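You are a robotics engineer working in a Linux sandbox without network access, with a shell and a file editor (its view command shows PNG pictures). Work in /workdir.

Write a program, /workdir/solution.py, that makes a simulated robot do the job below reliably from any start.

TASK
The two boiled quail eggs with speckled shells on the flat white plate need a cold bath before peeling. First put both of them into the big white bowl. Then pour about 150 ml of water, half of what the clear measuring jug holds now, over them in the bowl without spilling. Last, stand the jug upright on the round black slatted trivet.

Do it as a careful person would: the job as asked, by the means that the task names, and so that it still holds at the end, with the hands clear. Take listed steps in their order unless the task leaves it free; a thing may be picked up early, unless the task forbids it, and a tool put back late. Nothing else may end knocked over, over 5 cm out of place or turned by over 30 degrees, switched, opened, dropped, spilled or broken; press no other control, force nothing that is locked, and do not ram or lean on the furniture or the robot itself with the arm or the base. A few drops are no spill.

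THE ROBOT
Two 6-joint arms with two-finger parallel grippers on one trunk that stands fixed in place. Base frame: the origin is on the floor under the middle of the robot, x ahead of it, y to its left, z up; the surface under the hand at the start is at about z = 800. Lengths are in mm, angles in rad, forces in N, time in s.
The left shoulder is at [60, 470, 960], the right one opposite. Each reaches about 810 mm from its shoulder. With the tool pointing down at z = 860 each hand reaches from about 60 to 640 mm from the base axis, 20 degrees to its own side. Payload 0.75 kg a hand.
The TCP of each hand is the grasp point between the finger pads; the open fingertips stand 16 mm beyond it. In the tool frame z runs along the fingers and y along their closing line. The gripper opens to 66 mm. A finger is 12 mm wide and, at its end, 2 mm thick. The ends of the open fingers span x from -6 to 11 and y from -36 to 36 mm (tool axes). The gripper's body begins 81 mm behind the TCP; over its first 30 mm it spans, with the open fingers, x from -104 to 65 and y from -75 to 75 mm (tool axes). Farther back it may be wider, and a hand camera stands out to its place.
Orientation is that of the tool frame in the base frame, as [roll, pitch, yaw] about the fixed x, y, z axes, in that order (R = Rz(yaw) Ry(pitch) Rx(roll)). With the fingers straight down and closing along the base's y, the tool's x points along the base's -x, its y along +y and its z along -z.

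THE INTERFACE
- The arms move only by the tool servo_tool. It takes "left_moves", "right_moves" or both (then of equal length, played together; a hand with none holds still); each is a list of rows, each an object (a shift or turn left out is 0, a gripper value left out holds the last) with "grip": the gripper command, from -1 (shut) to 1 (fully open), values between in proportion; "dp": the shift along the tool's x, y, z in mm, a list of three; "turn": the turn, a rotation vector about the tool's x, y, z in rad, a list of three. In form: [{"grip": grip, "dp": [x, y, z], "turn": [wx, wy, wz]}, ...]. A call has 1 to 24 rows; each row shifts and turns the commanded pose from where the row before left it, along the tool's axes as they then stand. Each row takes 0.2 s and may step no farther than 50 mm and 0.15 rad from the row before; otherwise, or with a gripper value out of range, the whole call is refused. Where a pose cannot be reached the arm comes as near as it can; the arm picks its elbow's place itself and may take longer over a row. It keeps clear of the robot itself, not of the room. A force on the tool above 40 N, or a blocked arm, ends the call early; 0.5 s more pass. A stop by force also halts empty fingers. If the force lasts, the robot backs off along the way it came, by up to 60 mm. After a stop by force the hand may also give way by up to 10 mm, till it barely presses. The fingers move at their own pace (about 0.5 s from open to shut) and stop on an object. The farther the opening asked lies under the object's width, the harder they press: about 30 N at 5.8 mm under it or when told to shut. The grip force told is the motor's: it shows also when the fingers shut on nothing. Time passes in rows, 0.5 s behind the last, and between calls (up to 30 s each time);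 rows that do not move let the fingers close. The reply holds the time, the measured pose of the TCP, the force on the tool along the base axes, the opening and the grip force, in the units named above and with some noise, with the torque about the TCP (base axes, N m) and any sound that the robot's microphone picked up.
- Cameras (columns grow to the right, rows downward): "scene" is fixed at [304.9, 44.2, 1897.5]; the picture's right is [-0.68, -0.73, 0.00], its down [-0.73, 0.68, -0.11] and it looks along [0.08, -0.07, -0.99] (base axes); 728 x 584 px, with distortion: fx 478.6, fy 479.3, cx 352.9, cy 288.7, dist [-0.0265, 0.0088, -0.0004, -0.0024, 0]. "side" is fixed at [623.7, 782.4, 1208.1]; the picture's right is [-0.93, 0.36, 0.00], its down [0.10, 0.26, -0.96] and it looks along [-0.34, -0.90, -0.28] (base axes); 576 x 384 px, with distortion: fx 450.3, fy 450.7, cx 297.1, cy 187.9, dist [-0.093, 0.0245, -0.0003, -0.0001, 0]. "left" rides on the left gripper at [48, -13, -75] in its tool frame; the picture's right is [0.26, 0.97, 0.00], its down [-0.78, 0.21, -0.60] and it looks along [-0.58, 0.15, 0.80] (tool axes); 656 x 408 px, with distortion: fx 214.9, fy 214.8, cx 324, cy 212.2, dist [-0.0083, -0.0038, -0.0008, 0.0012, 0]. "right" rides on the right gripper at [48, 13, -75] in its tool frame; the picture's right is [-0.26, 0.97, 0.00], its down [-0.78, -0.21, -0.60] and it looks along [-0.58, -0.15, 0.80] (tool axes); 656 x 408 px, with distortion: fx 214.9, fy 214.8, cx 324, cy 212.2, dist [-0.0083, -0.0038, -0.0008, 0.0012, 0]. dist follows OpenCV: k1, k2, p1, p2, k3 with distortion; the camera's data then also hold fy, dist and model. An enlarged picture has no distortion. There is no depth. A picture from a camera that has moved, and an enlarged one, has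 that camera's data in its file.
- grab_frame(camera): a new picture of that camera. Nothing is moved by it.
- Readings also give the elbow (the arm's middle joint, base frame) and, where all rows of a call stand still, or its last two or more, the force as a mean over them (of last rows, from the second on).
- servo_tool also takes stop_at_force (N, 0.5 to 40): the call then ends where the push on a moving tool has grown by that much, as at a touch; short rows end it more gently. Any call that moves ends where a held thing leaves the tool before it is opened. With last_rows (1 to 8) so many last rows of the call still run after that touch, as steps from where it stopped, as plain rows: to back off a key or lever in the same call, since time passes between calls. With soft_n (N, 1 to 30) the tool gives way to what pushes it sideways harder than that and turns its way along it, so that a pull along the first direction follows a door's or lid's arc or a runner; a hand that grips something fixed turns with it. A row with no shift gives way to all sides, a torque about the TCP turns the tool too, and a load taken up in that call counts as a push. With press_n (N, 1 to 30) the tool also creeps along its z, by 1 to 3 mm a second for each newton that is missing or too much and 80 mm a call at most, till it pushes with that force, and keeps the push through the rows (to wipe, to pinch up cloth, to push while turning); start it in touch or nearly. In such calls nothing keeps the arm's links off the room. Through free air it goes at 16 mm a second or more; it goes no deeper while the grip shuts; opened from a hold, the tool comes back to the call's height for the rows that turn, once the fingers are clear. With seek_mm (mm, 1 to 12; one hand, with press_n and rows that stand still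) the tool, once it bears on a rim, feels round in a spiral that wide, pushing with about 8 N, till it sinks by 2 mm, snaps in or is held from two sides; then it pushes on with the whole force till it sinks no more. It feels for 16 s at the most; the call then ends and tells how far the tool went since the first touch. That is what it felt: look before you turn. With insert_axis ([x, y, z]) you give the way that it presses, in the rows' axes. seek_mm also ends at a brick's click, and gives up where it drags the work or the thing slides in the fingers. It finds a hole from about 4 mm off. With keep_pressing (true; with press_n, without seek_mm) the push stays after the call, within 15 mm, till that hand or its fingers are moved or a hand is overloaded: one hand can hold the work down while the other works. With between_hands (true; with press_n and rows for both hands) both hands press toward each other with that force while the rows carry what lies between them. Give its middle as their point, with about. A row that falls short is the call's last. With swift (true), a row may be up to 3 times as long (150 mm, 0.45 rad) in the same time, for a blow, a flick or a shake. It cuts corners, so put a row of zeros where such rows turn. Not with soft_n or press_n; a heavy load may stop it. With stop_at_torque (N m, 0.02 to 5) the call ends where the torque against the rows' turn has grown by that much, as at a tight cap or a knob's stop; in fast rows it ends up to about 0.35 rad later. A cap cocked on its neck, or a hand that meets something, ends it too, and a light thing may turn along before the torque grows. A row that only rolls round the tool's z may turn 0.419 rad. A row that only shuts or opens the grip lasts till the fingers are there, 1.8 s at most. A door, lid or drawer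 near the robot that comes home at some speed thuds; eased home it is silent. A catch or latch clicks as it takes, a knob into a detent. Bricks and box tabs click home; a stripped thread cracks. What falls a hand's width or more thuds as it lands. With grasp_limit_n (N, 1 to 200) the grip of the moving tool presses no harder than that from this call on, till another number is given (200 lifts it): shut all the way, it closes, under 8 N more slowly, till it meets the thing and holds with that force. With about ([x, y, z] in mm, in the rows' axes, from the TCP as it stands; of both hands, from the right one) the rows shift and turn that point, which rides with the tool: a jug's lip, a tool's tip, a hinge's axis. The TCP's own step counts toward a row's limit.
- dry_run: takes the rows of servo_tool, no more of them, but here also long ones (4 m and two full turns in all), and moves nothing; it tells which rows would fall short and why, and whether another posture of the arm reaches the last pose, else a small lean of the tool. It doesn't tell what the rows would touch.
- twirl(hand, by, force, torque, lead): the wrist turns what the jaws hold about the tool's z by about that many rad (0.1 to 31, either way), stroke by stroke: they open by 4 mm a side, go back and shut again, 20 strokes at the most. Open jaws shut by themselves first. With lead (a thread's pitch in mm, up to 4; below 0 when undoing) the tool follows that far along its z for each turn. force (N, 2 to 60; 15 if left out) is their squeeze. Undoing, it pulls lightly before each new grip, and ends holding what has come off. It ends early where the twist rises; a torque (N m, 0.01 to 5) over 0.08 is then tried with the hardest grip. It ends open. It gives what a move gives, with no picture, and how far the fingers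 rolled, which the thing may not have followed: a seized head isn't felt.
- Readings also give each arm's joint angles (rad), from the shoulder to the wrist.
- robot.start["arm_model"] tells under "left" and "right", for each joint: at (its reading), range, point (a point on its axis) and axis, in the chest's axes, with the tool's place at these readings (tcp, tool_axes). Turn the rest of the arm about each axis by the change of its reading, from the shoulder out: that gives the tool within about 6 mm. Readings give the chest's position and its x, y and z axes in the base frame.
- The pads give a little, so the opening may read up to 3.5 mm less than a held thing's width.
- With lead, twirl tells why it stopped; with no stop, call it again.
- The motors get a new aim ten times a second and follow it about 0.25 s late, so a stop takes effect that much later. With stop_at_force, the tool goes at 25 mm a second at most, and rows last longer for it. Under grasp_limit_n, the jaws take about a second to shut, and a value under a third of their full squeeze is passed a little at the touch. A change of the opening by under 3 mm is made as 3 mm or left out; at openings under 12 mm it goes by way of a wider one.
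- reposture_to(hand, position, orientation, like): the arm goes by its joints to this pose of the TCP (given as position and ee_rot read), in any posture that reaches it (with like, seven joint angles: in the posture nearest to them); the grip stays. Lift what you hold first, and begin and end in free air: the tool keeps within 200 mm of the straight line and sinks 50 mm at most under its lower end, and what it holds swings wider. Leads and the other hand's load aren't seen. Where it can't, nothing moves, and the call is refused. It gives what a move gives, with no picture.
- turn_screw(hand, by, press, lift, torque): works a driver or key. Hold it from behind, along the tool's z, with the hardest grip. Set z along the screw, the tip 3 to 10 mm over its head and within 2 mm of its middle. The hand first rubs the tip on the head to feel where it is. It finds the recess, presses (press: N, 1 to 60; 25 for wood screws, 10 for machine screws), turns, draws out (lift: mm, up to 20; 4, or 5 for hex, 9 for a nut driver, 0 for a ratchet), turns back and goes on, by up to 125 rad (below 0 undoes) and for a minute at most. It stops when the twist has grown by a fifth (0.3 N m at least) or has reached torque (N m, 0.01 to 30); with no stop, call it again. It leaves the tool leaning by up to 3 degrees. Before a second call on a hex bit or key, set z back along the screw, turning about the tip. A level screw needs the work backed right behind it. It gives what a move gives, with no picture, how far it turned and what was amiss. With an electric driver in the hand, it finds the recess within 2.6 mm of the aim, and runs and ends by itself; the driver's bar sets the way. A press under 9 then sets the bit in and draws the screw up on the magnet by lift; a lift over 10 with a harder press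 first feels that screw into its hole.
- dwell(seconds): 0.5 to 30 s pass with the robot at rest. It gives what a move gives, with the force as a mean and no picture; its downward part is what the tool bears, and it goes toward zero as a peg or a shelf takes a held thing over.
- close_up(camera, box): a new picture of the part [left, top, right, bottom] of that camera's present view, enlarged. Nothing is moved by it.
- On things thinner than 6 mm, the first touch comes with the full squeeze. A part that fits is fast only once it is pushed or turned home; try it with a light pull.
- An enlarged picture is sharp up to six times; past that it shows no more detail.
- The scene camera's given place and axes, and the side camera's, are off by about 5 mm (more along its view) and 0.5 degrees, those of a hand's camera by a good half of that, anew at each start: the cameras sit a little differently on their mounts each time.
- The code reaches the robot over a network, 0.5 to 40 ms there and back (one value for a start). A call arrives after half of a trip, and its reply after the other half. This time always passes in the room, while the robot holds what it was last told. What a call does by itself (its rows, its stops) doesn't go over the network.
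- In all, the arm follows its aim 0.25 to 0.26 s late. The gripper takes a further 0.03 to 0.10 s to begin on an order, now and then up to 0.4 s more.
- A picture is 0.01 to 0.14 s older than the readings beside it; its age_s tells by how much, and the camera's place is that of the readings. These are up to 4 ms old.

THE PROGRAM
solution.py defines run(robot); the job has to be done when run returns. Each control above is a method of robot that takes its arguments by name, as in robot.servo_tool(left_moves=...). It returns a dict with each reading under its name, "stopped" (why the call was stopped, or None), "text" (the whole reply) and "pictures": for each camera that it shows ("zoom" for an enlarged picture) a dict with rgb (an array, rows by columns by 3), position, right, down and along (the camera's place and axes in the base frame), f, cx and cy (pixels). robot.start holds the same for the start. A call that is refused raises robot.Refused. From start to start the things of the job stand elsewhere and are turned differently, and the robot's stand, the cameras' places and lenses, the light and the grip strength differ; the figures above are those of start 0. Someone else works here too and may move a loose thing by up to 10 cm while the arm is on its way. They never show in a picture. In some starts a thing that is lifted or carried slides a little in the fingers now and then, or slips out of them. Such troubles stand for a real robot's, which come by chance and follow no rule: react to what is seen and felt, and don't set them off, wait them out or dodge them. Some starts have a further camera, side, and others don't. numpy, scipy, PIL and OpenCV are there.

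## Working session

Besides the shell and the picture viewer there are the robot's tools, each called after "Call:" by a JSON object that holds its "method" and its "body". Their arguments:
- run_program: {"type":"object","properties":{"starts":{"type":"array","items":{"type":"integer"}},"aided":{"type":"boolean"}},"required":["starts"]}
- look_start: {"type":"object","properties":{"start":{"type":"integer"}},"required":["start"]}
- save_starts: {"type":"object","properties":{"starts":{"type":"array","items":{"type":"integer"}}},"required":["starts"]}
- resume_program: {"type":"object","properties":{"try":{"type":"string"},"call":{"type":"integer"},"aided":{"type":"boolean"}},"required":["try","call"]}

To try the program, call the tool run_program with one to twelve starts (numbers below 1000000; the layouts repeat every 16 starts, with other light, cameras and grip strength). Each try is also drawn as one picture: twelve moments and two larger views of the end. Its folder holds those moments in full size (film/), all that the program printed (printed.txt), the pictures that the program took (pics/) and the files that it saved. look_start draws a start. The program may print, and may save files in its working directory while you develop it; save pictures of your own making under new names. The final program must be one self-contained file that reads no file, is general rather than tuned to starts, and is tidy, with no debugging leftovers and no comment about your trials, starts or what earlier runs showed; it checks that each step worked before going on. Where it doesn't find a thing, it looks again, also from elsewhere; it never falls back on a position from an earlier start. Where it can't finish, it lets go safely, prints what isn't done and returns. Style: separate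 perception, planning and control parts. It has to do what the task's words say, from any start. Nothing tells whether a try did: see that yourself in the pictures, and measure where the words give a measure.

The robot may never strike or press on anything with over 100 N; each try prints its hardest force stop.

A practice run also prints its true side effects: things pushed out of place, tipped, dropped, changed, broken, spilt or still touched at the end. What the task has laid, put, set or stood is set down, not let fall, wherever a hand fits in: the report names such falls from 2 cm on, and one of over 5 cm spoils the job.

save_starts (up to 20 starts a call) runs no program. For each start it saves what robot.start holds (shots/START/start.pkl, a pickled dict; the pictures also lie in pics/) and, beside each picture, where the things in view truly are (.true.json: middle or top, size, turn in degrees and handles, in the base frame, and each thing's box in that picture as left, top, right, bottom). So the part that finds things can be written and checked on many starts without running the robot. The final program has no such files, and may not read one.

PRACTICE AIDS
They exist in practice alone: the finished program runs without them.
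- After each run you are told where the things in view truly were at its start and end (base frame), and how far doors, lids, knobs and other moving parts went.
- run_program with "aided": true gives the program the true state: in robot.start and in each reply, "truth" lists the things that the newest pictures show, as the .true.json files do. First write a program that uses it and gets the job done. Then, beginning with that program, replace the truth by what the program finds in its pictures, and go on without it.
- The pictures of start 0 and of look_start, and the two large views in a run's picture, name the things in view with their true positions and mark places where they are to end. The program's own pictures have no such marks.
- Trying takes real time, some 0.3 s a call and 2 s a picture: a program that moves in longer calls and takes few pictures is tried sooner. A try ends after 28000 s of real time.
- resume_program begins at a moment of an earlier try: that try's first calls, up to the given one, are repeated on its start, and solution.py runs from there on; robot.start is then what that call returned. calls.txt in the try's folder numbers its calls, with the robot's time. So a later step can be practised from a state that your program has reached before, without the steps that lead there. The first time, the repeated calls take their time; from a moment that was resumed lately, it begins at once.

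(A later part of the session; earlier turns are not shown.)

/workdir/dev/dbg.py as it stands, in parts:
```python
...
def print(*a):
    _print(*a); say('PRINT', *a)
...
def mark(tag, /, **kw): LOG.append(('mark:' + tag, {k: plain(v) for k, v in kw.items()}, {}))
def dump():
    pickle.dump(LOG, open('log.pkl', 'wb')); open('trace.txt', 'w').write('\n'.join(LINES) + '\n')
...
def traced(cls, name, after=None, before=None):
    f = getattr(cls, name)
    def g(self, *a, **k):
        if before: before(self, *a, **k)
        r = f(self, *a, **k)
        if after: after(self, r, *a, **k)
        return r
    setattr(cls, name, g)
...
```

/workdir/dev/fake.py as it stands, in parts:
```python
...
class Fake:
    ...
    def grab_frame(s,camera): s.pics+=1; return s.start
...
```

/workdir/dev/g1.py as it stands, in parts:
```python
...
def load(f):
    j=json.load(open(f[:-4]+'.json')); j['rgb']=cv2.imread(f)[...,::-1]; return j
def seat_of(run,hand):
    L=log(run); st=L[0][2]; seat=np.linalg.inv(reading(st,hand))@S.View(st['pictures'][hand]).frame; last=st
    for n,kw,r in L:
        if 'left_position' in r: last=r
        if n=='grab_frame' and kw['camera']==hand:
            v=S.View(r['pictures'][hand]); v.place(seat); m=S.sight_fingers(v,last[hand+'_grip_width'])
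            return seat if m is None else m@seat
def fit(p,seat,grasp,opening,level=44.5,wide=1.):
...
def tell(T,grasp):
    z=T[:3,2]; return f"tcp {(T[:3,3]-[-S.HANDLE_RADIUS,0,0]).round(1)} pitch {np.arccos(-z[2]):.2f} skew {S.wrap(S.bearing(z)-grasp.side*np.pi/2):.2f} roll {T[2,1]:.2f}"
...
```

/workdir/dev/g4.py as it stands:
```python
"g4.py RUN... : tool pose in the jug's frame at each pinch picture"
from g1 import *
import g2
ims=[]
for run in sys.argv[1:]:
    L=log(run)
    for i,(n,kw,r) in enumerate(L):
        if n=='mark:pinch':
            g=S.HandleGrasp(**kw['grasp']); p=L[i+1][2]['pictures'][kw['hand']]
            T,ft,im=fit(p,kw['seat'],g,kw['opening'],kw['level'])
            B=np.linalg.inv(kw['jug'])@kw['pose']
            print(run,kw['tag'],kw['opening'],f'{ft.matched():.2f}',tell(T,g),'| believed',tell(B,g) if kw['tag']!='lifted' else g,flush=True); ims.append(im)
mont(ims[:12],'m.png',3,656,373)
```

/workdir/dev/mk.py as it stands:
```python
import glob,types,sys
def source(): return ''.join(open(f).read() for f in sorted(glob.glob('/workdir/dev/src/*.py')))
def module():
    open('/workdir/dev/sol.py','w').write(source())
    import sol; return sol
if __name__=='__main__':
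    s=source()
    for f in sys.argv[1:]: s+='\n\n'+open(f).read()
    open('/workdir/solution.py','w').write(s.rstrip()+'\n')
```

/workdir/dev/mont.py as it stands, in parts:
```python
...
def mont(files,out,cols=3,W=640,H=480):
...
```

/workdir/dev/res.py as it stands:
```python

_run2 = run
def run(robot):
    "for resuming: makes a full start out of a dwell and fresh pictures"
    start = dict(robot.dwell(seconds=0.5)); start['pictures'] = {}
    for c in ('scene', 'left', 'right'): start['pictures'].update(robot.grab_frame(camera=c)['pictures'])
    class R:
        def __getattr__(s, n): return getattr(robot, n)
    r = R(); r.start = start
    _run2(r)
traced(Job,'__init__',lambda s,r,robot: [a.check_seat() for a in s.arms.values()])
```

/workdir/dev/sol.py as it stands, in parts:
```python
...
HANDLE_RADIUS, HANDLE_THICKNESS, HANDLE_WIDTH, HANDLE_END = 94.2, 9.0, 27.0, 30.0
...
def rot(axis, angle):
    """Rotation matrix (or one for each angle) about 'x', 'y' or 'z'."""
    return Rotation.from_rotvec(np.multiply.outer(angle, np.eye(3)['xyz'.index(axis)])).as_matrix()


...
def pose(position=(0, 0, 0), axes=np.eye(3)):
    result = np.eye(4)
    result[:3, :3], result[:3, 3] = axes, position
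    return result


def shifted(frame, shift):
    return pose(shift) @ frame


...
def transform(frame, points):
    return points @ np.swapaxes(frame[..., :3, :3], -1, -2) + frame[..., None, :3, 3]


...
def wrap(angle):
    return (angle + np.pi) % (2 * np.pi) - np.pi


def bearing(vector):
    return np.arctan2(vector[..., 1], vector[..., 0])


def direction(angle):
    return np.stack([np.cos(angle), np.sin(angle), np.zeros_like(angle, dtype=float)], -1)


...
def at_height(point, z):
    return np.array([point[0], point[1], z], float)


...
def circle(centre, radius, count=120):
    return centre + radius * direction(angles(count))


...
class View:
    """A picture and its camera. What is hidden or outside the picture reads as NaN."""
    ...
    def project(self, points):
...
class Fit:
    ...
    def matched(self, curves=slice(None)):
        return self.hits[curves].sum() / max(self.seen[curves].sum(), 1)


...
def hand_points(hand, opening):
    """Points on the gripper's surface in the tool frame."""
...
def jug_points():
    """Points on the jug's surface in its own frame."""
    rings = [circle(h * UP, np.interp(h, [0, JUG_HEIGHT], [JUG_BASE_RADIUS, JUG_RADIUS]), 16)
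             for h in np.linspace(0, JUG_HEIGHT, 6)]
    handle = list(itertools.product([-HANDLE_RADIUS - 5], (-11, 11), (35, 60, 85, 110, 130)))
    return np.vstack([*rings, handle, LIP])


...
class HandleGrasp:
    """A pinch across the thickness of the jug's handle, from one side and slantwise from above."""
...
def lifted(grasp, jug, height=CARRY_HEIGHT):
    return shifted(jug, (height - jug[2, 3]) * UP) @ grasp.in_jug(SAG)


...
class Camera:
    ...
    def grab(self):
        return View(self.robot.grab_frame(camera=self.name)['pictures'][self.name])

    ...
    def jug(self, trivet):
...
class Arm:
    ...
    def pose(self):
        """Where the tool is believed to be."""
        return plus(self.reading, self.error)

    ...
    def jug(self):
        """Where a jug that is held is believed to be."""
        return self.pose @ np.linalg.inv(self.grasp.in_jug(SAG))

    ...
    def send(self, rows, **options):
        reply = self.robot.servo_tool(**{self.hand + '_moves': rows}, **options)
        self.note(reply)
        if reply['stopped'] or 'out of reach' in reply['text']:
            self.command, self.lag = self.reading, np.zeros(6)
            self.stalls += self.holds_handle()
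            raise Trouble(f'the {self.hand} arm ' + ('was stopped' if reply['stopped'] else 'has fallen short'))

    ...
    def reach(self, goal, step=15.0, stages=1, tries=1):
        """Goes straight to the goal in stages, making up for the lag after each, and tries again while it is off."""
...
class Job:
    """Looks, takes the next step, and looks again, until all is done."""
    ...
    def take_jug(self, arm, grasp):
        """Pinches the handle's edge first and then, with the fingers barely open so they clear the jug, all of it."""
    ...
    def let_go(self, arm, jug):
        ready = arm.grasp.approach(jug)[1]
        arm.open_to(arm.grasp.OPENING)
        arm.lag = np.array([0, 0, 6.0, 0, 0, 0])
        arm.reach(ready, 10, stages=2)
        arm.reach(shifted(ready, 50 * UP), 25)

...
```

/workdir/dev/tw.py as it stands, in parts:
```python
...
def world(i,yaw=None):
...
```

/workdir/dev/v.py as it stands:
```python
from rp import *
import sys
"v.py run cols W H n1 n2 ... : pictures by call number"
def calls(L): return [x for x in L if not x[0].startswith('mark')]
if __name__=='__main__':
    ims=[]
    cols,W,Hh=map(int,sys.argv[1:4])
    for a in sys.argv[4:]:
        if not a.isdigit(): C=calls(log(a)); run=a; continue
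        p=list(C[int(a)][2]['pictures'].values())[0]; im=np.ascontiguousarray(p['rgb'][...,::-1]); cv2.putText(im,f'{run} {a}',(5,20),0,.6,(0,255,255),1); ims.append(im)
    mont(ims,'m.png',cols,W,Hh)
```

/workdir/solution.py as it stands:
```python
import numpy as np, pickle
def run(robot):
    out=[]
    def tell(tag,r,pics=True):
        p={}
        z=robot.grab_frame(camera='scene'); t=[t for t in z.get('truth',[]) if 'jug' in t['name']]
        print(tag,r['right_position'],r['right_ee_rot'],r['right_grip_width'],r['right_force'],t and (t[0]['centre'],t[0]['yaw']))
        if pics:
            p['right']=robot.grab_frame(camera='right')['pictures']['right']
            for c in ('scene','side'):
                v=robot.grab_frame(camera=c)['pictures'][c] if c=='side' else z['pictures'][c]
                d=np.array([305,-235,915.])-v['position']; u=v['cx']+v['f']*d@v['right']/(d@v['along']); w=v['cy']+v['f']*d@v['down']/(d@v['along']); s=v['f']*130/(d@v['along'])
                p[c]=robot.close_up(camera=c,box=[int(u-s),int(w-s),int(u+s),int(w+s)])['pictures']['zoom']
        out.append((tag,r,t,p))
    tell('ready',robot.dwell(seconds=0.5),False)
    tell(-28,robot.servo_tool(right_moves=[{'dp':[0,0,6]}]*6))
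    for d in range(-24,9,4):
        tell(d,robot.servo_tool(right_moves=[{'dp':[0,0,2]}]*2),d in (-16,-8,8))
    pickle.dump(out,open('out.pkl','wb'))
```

View /workdir/dev/m.png

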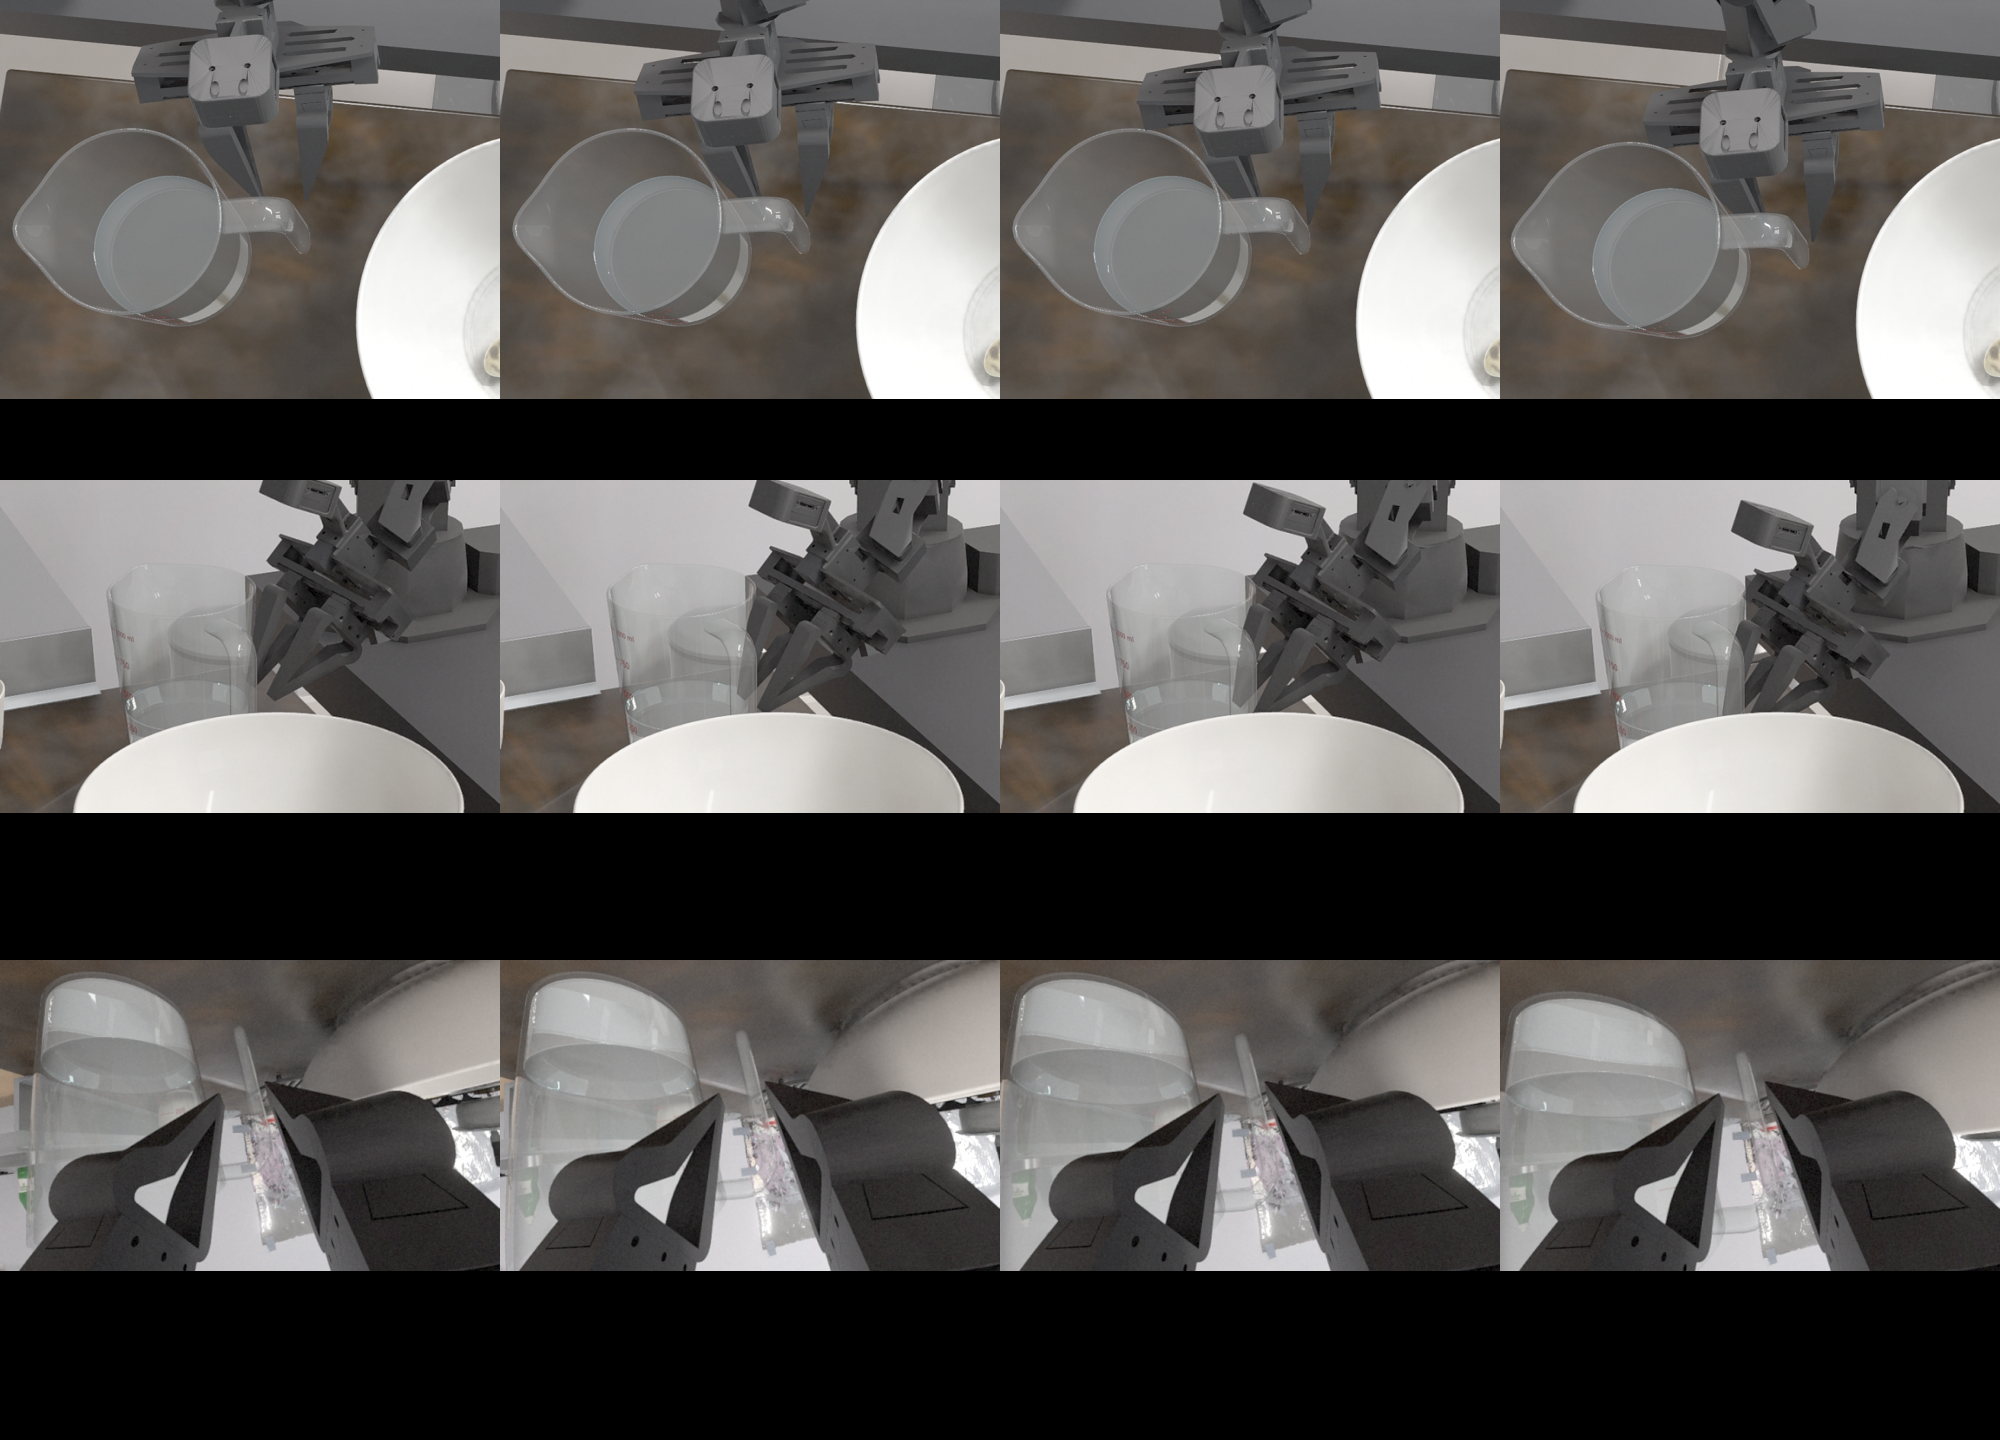

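```bash
cd /workdir/dev; cat > g5.py <<'E'
from g1 import *
import pickle
o=pickle.load(open('../runs/052_start231/out.pkl','rb')); ims=[]
seat=seat_of('036_start231','right'); g=S.HandleGrasp('right',1,.87,0,False)
for tag,r,t,p in o:
    if not p: continue
    T,ft,im=fit(p['right'],seat,g,28,46); print(tag,round(ft.matched(),2),tell(T,g))
    if tag!=-8: continue
    yaw=np.radians(t[0]['yaw'])+np.pi; J=S.pose(S.at_height(np.array(t[0]['centre'])+15*S.direction(yaw),800),S.rot('z',yaw))
    for c in ('scene','side'):
        v=S.View(p[c]); k=1000/p[c]['rgb'].shape[1]*1.0; a=cv2.resize(bgr(v,g=.5),None,fx=k,fy=k,interpolation=cv2.INTER_CUBIC)
        for P,col in ((S.transform(J@T,S.hand_points('right',28)),(0,0,255)),(S.transform(J,S.jug_points()),(0,200,0))):
            for q in v.project(P): cv2.circle(a,tuple(((q+.5)*k).round().astype(int)),2,col,-1)
        ims.append(a)
mont(ims,'m.png',2,1000,800)
E
python g5.py
```

```text
-28 0.45 tcp [  4.7 -14.3  92.4] pitch 0.85 skew -0.08 roll -0.05
-16 0.63 tcp [ 6.4 -6.7 81.8] pitch 0.85 skew -0.11 roll -0.05
-8 0.63 tcp [  6.6 -15.2  85.5] pitch 0.86 skew 0.00 roll -0.03
8 0.57 tcp [  6.5 -15.6  76.3] pitch 0.79 skew 0.08 roll 0.00
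```

View /workdir/dev/m.png

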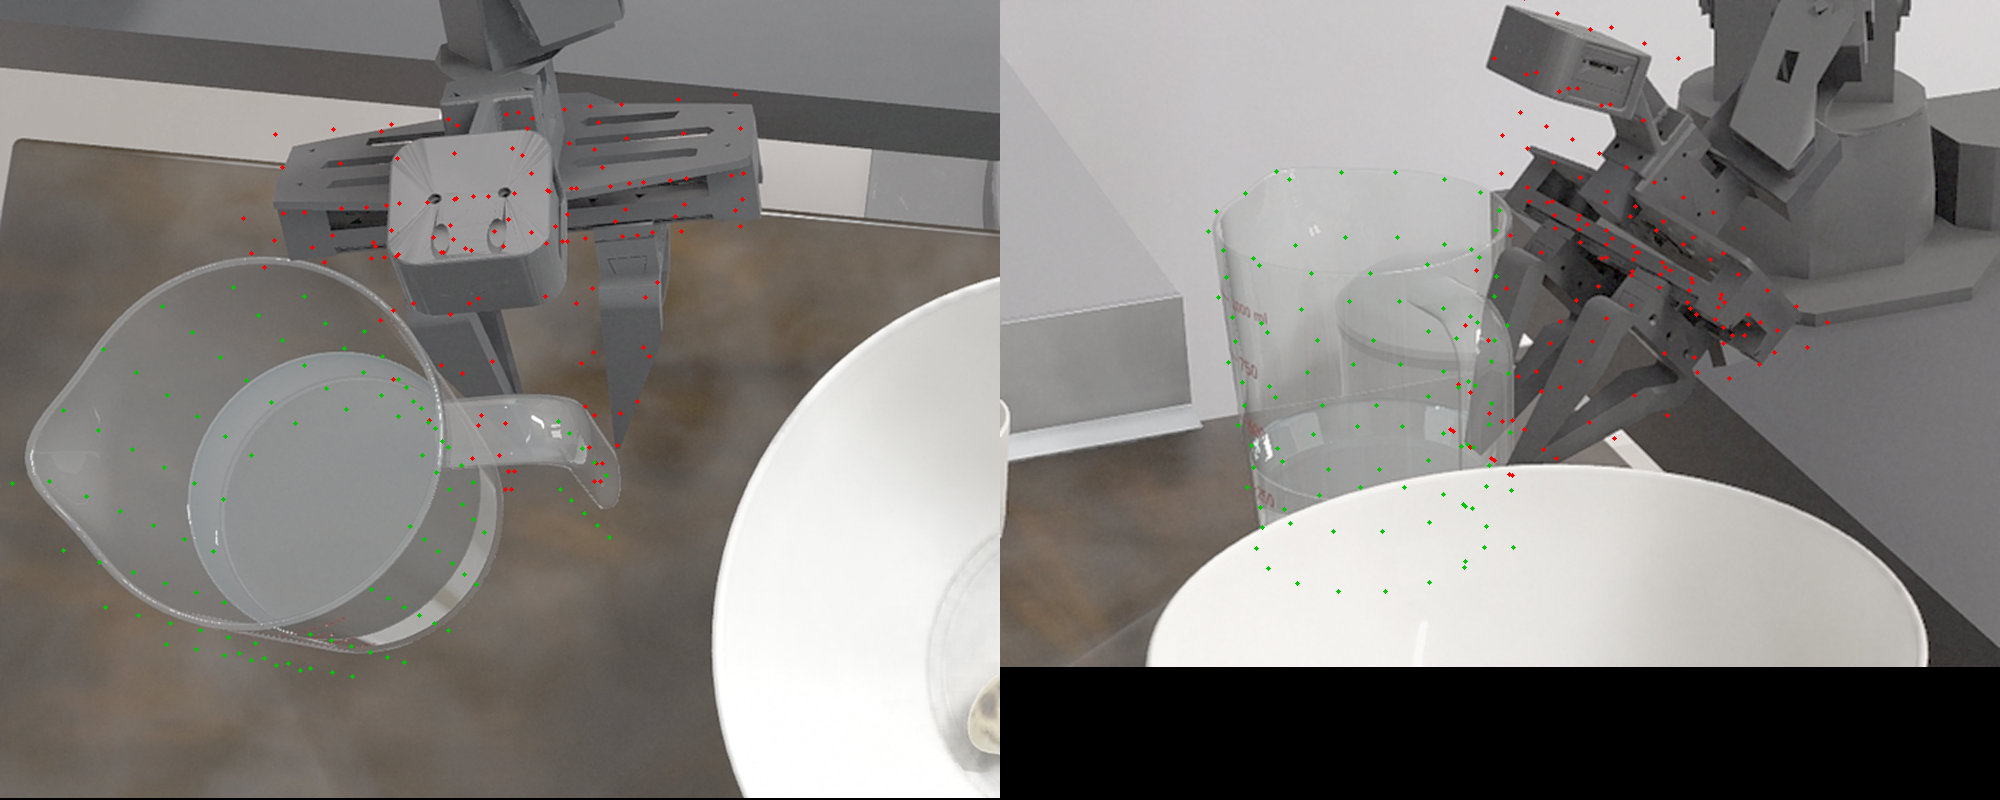

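```bash
cd /workdir/dev; grep -h -A12 "TURN" ../runs/*/trace.txt | grep closed | head; cat > var.py <<'E'

def truejug(robot):
    return [t for t in robot.grab_frame(camera='scene')['truth'] if 'jug' in t['name']][0]
def jugpose(t):
    yaw=np.radians(t['yaw'])+np.pi; return pose(at_height(np.array(t['centre'])+15*direction(yaw),800),rot('z',yaw))
def variants(s):
    global PINCH_HEIGHT, HANDLE_RADIUS
    arm=s.arms[HAND]; R=arm.robot; off=s.world.jug[:3,3]-jugpose(truejug(R))[:3,3]
    for pitch,skew,h in VARIANTS:
        PINCH_HEIGHT=h; HANDLE_RADIUS=94.6+.05*(h-88)
        t0=truejug(R); s.world.jug=jug=shifted(jugpose(t0),off); g=HandleGrasp(HAND,SIDE,pitch,skew*SIDE,FLIP)
        try:
            s.take_jug(arm,g); t1=truejug(R); w0=arm.opening; held=np.linalg.inv(arm.pose)@jugpose(t1)
            arm.lag=np.array([0,0,12.,0,0,0]); arm.reach(lifted(g,jug,800+35),6); res=[]
            for f in (200,17,14,11,8):
                arm.send([{'grip':-1.},{},{'dp':[0,0,2]},{'dp':[0,0,-2]},{}],grasp_limit_n=f); t=truejug(R); J=arm.pose@held
                res.append(f"{f}:w{arm.opening} tilt {t.get('tilt')} tw {np.degrees(wrap(np.radians(t['yaw'])+np.pi-bearing(J[:3,0]))):.0f} dz {t['centre'][2]-transform(J,np.array([-15,0,72.]))[0][2]:.0f}")
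                if (t.get('tilt') or 0)>14: break
            print('VAR',pitch,skew,h,'pushed',np.array(t1['centre'])[:2]-t0['centre'][:2],t1['yaw']-t0['yaw'],'w',w0,'|',' | '.join(res))
            arm.lag[2]=-3; arm.reach(lifted(g,jug,800+6),5,stages=2); s.let_go(arm,arm.jug)
        except Trouble as e:
            print('VAR',pitch,skew,h,e); arm.lag[2]=-3
            with suppress(Trouble): arm.reach(lifted(g,jug,800+6),5,stages=2)
            s.let_go(arm,arm.jug)
        dump()
    raise SystemExit
Job.move_jug=variants
E
cat > vv.py <<'E'
HAND,SIDE,FLIP='right',1,False
VARIANTS=[(.87,-.12,88),(.87,-.22,88),(.87,-.12,95),(1.08,-.12,92),(1.08,0,98),(.87,0,96),(.87,0,88)]
E
cat > pin1.py <<'E'

JOB=[]
traced(Job,'take_jug',lambda s,r,arm,g: shot(arm,'shut'),lambda s,arm,g: JOB.append(s))
def shot(arm,tag):
    mark('pinch',tag=tag,hand=arm.hand,pose=arm.pose,seat=arm.seat,jug=JOB[-1].world.jug,grasp=arm.grasp,opening=arm.opening,level=JOB[-1].level); arm.camera.grab()
E
python mk.py dbg.py pin1.py var.py vv.py res.py
```

```text
[35]   closed 4.2
[107]   closed 3.6
```

Call:
{"method": "resume_program", "body": {"try": "036_start231", "call": 68, "aided": true}}

```text
start 231: the program ran to its end; ended at 437 s after 281 calls; force stops 0; side effects: none; picture: runs/053_start231/film.png
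truly, at the start (base frame, mm): quail egg middle [379.0, 195.0, 819.0], turned -173.0 degrees; serving bowl middle [370.0, -40.0, 850.0], turned -90.0 degrees; quail egg middle [327.0, 177.0, 819.0], turned -141.0 degrees; measuring jug middle [336.0, -295.0, 872.0], turned 100.0 degrees; trivet middle [598.0, -108.0, 809.0], turned -1.0 degrees; side plate middle [380.0, 200.0, 810.0], turned -90.0 degrees; cup of peas middle [530.0, -340.0, 838.0], turned -90.0 degrees; right burner knob middle [539.0, 332.0, 851.0], turned to 0.0 degrees (shut 0.0, open 160.0)
truly, at the end (base frame, mm): quail egg middle [396.0, -61.0, 821.0], turned -43.0 degrees; serving bowl middle [375.0, -34.0, 850.0], turned -87.0 degrees; quail egg middle [356.0, -17.0, 821.0], turned 123.0 degrees; measuring jug middle [248.0, -240.0, 872.0], turned 29.0 degrees; trivet middle [598.0, -108.0, 809.0], turned -1.0 degrees; cup of peas middle [530.0, -340.0, 838.0], turned -90.0 degrees; side plate middle [380.0, 200.0, 810.0], turned -90.0 degrees
truly, parts that move: right burner knob turns from 0 (shut) to 160 (open) degrees: 0 at the start, 0 to 0 on the way, 0 at the end
VAR 0.87 -0.12 88 pushed [1. 1.] -1.0 w 9.8 | 200:w10.4 tilt 3 tw -3 dz -7 | 17:w10.9 tilt 4 tw -4 dz -10 | 14:w10.9 tilt 4 tw -5 dz -10 | 11:w11.5 tilt 6 tw -8 dz -13 | 8:w13.9 tilt 11 tw -14 dz -19
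VAR 0.87 -0.22 88 pushed [0. 1.] -2.0 w 10.4 | 200:w10.4 tilt 2 tw -7 dz -6 | 17:w11.5 tilt 6 tw -9 dz -13 | 14:w11.5 tilt 6 tw -9 dz -12 | 11:w12.3 tilt 8 tw -12 dz -15 | 8:w14.6 tilt 14 tw -20 dz -21
VAR 0.87 -0.12 95 pushed [0. 0.] -1.0 w 9.8 | 200:w10.4 tilt 2 tw -3 dz -9 | 17:w10.8 tilt 3 tw -5 dz -11 | 14:w10.8 tilt 3 tw -5 dz -11 | 11:w11.5 tilt 6 tw -8 dz -13 | 8:w14.4 tilt 13 tw -14 dz -22
VAR 1.08 -0.12 92 pushed [2. 2.] -2.0 w 9.7 | 200:w9.5 tilt 2 tw -2 dz -9 | 17:w10.1 tilt 4 tw -4 dz -12 | 14:w10.4 tilt 5 tw -5 dz -13 | 11:w12.0 tilt 9 tw -8 dz -18 | 8:w14.8 tilt 15 tw -12 dz -27
VAR 1.08 0 98 pushed [-1. -2.] 0.0 w 9.9 | 200:w9.9 tilt 1 tw 0 dz -5 | 17:w12.7 tilt 9 tw -0 dz -20 | 14:w12.7 tilt 9 tw -0 dz -20 | 11:w13.6 tilt 11 tw -1 dz -23 | 8:w15.7 tilt 16 tw -5 dz -29
VAR 0.87 0 96 pushed [-1. -1.] 0.0 w 10.1 | 200:w9.8 tilt 2 tw -0 dz -5 | 17:w11.9 tilt 5 tw 1 dz -15 | 14:w11.9 tilt 6 tw 1 dz -15 | 11:w12.9 tilt 8 tw -3 dz -19 | 8:w15.3 tilt 14 tw -9 dz -26
VAR 0.87 0 88 pushed [-1. -1.] -1.0 w 9.8 | 200:w10.1 tilt 3 tw 2 dz -7 | 17:w12.3 tilt 7 tw 4 dz -18 | 14:w12.3 tilt 8 tw 4 dz -17 | 11:w12.7 tilt 8 tw 2 dz -19 | 8:w16.0 tilt 15 tw -7 dz -29
```

```bash
cd /workdir/dev; python g4.py 053_start231; grep -v "content\|seat" ../runs/053_start231/trace.txt | cut -c1-150 | head -70
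```

```text
053_start231 shut 9.8 0.62 tcp [ -2.4 -11.2  94.4] pitch 0.85 skew -0.05 roll -0.02 | believed tcp [-0.   0.5 86.7] pitch 0.87 skew -0.12 roll -0.00
053_start231 shut 10.4 0.65 tcp [-2.1 -8.  91.2] pitch 0.88 skew -0.17 roll -0.02 | believed tcp [ 0.   1.1 87.6] pitch 0.88 skew -0.22 roll -0.01
053_start231 shut 9.8 0.70 tcp [ 0.5  0.2 91.5] pitch 0.88 skew -0.13 roll -0.02 | believed tcp [-0.1  0.9 94.7] pitch 0.87 skew -0.12 roll -0.00
053_start231 shut 9.7 0.78 tcp [ 1.6  4.1 86.4] pitch 1.08 skew -0.12 roll -0.01 | believed tcp [ 0.3  2.3 91.7] pitch 1.08 skew -0.12 roll -0.00
053_start231 shut 9.9 0.66 tcp [-0.2 -6.6 95.3] pitch 1.09 skew 0.03 roll -0.00 | believed tcp [-0.5  0.2 97.7] pitch 1.09 skew -0.00 roll -0.01
053_start231 shut 10.1 0.74 tcp [-0.3 -4.2 93.1] pitch 0.85 skew 0.04 roll -0.02 | believed tcp [-0.1  1.1 95.2] pitch 0.87 skew -0.01 roll -0.00
053_start231 shut 9.8 0.74 tcp [ 0.6 -8.  92.5] pitch 0.87 skew 0.05 roll 0.00 | believed tcp [ 0.6  0.2 88.6] pitch 0.86 skew 0.01 roll -0.00
[8] SURVEY bowl [358. -36. 898.] plate [366. 204. 818.] trivet [ 584. -101.  818.] jug [ 330. -305.  800.] -80 eggs [array([378., -64.]), array([340.,
[13]   error right [-8.6 13.1  6. ] [ 1.6 -3.9  3.3] at [ 185. -203. 1078.]
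[14]   reach [ 265. -215. 1019.] miss [ 2.7 -0.  -3.7] [-1.  -0.7  0.1] lag [ 2. -0. -3.] w 28.0
[16]   reach [ 265. -215.  929.] miss [-0.6 -1.   1. ] [ 0.   0.4 -0.2] lag [-0. -1. -4.] w 28.0
[17]   error right [-14.4  20.8   2.3] [ 1.1 -2.4  4.9] at [ 260. -206.  925.]
[19]   reach [ 265. -215.  929.] miss [0.4 0.2 3.4] [ 0.6 -0.4  0. ] lag [ 1. -3.  3.] w 28.0
[20]   error right [-17.4  22.5   4.6] [ 1.2 -2.6  5.5] at [ 261. -213.  928.]
[23]   reach [ 304. -213.  896.] miss [-0.2  0.1 -0.2] [-0.1  0.2 -0.1] lag [ 3.  2. -1.] w 28.0
[25]   closed 9.8
[27]   reach [ 314. -212.  888.] miss [0.4 0.5 1. ] [ 0.2 -0.1 -0.2] lag [ 3.  2. -0.] w 16.8
[29]   closed 9.8
[32]   reach [ 314. -212.  923.] miss [3.4 2.3 1.9] [-0.  -1.7  1. ] lag [ 3.  2. 14.] w 10.4
[42] PRINT VAR 0.87 -0.12 88 pushed [1. 1.] -1.0 w 9.8 | 200:w10.4 tilt 3 tw -3 dz -7 | 17:w10.9 tilt 4 tw -4 dz -10 | 14:w10.9 tilt 4 tw -5 dz -10 | 
[44]   reach [ 314. -212.  894.] miss [-0.8 -1.9 -1.1] [-0.2  0.6 -0.2] lag [ 0. -3. -4.] w 11.3
[44]   let go at [ 332. -303.  807.] lag [ 0. -3. -4.] | jug off [-10.  -4.  -3.] tilt true 3 bel 0.6 dyaw -14
[47]   reach [ 265. -213.  936.] miss [-0.8  0.2 -2.3] [-0.1 -0.1  0.2] lag [-1. -3.  3.] w 28.4
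[48]   reach [ 265. -213.  986.] miss [1.3 4.3 5.1] [ 0.7 -0.3  0. ] lag [-0.  1.  7.] w 28.4
[52]   error right [-9.1 13.   5.2] [ 1.6 -4.1  3.4] at [ 192. -163. 1081.]
[53]   reach [ 266. -193. 1019.] miss [ 3.2 -3.  -5.6] [-0.9 -0.9 -0. ] lag [ 3. -2. -4.] w 28.4
[55]   reach [ 266. -193.  929.] miss [-1.6  0.5  1.7] [0.  0.1 0.2] lag [-1. -3. -4.] w 28.4
[56]   error right [-10.5  20.1   2.8] [ 1.2 -2.6  5. ] at [ 267. -186.  925.]
[58]   reach [ 266. -193.  929.] miss [0.2 1.9 5.2] [ 1.1  0.1 -0.1] lag [-0. -2.  5.] w 28.4
[59]   error right [-10.9  21.1   2. ] [ 0.9 -2.3  5.2] at [ 266. -194.  923.]
[62]   reach [ 305. -204.  896.] miss [-0.2 -0.1 -0.6] [-0.1  0.1  0.1] lag [ 1. -4. -4.] w 28.4
[64]   closed 10.5
[66]   reach [ 314. -206.  888.] miss [-0.1  0.2  0.4] [0.1 0.2 0.2] lag [ 1. -4. -4.] w 17.5
[68]   closed 10.4
[71]   reach [ 314. -206.  923.] miss [2.6 1.8 1. ] [ 0.1 -1.4  1. ] lag [ 2.  1. 13.] w 10.4
[81] PRINT VAR 0.87 -0.22 88 pushed [0. 1.] -2.0 w 10.4 | 200:w10.4 tilt 2 tw -7 dz -6 | 17:w11.5 tilt 6 tw -9 dz -13 | 14:w11.5 tilt 6 tw -9 dz -12 |
[83]   reach [ 314. -206.  894.] miss [ 0.6 -1.4  0.7] [-0.4  0.2 -0.2] lag [ 2. -5. -2.] w 11.1
[83]   let go at [ 309. -299.  805.] lag [ 2. -5. -2.] | jug off [-19.   3.  -2.] tilt true 2 bel 0.4 dyaw -21
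[86]   reach [ 266. -192.  935.] miss [ 0.2 -0.2 -0.3] [ 0.2 -0.2  0.3] lag [ 0. -1.  7.] w 27.9
[87]   reach [ 266. -192.  985.] miss [0.3 1.8 1.9] [0.  0.1 0.1] lag [1. 1. 8.] w 27.9
[91]   error right [-6.5 13.8  4. ] [ 1.4 -4.3  2.4] at [ 196. -132. 1088.]
[92]   reach [ 265. -177. 1026.] miss [ 1.5 -1.8 -4.1] [-0.9 -0.9 -0.1] lag [ 1. -1. -3.] w 27.9
[94]   reach [ 265. -177.  936.] miss [ 0.9 -1.4  0.1] [-0.3  0.3  0.1] lag [ 2. -3. -5.] w 27.9
[95]   error right [-6.5 18.2  3.2] [ 1.3 -3.4  3.1] at [ 264. -171.  935.]
[97]   reach [ 265. -177.  936.] miss [-0.8  0.3  4. ] [ 0.6 -0.2 -0.3] lag [ 2. -4.  1.] w 27.9
[98]   error right [-8.7 22.1  5.2] [ 0.9 -3.1  4. ] at [ 263. -173.  934.]
[101]   reach [ 300. -196.  903.] miss [ 0.  -1.3  0.1] [-0.   0.3  0. ] lag [ 1. -5. -4.] w 27.9
[103]   closed 9.8
[105]   reach [ 308. -200.  895.] miss [ 0.4  0.6 -0.2] [-0.2 -0.1  0.4] lag [ 1. -5. -4.] w 16.8
[107]   closed 9.8
[110]   reach [ 308. -200.  930.] miss [2.4 1.3 0.4] [ 0.4 -0.9  0.9] lag [ 2.  1. 12.] w 10.4
[120] PRINT VAR 0.87 -0.12 95 pushed [0. 0.] -1.0 w 9.8 | 200:w10.4 tilt 2 tw -3 dz -9 | 17:w10.8 tilt 3 tw -5 dz -11 | 14:w10.8 tilt 3 tw -5 dz -11 |
[122]   reach [ 308. -200.  901.] miss [ 0.4 -1.2  0.6] [-0.3  0.1 -0. ] lag [ 1. -3. -4.] w 10.9
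[122]   let go at [ 274. -287.  805.] lag [ 1. -3. -4.] | jug off [-7.  4. -2.] tilt true 3 bel 0.4 dyaw -13
[125]   reach [ 264. -176.  942.] miss [-0.6  0.4  0.2] [ 0.5  0.1 -0.2] lag [0. 2. 8.] w 27.9
[126]   reach [ 264. -176.  992.] miss [ 0.3 -2.1  1.5] [-0.1  0.2 -0.2] lag [ 1.  1. 10.] w 27.9
[130]   error right [-8.  12.4  2.5] [ 1.2 -4.5  2.8] at [ 202. -106. 1070.]
[131]   reach [ 263. -162. 1012.] miss [ 2.5 -2.5  0.3] [-0.4 -0.8 -0. ] lag [ 2. -2.  0.] w 27.9
[133]   reach [ 263. -162.  922.] miss [-1.1 -0.3 -0.9] [-0.3  0.2  0.2] lag [-1. -3. -4.] w 27.9
[134]   error right [-8.3 19.   0.8] [ 0.2 -3.2  4.3] at [ 263. -156.  921.]
[136]   reach [ 263. -162.  922.] miss [0.5 0.4 5.5] [ 0.9 -0.6  0.1] lag [ 0. -4.  4.] w 27.9
[137]   error right [-10.8  21.3   4.9] [-0.3 -3.2  5.4] at [ 260. -161.  921.]
[141]   reach [ 298. -192.  898.] miss [-0.5 -0.8 -2.8] [-0.8  0.3 -0.3] lag [ 3. -5.  1.] w 27.3
[143]   closed 10.1
[146]   reach [ 306. -199.  892.] miss [-1.   2.   0.1] [-0.2  0.1  0.2] lag [ 2. -3. -3.] w 16.8
[148]   closed 9.7
[151]   reach [ 306. -199.  927.] miss [2.4 1.1 1.8] [ 0.3 -0.6  0.7] lag [ 2.  1. 13.] w 9.5
[161] PRINT VAR 1.08 -0.12 92 pushed [2. 2.] -2.0 w 9.7 | 200:w9.5 tilt 2 tw -2 dz -9 | 17:w10.1 tilt 4 tw -4 dz -12 | 14:w10.4 tilt 5 tw -5 dz -13 | 
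[163]   reach [ 306. -199.  898.] miss [ 0.3 -1.1 -0.3] [ 0.  -0.5 -0.3] lag [ 1. -3. -4.] w 10.2
[163]   let go at [ 254. -277.  807.] lag [ 1. -3. -4.] | jug off [-1.  7. -5.] tilt true 2 bel 0.5 dyaw -11
[166]   reach [ 262. -162.  929.] miss [ 0.6 -1.5  1.1] [ 0.3 -0.   0.1] lag [ 0.  2. 10.] w 28.1
[167]   reach [ 262. -162.  979.] miss [ 1.3 -2.2  1.1] [-0.1 -0.1  0.3] lag [ 1. -0. 11.] w 28.1
[171]   error right [-5.3 15.9  4.6] [ 1.  -4.1  1.3] at [ 210.  -93. 1079.]
[172]   reach [ 266. -154. 1018.] miss [ 1.1 -3.8  6.4] [ 0.6 -1.   0.1] lag [ 1. -3.  5.] w 28.1
[174]   reach [ 266. -154.  928.] miss [ 0.4  0.5 -1.6] [-0.5  0.   0. ] lag [ 1. -2. -6.] w 28.1
[175]   error right [-4.1 20.3  7.5] [ 0.1 -3.3  1.6] at [ 267. -151.  933.]
[179]   reach [ 299. -186.  904.] miss [-0.   0.4  3.4] [ 0.3 -0.  -0.3] lag [ 2. -4.  3.] w 28.1
```

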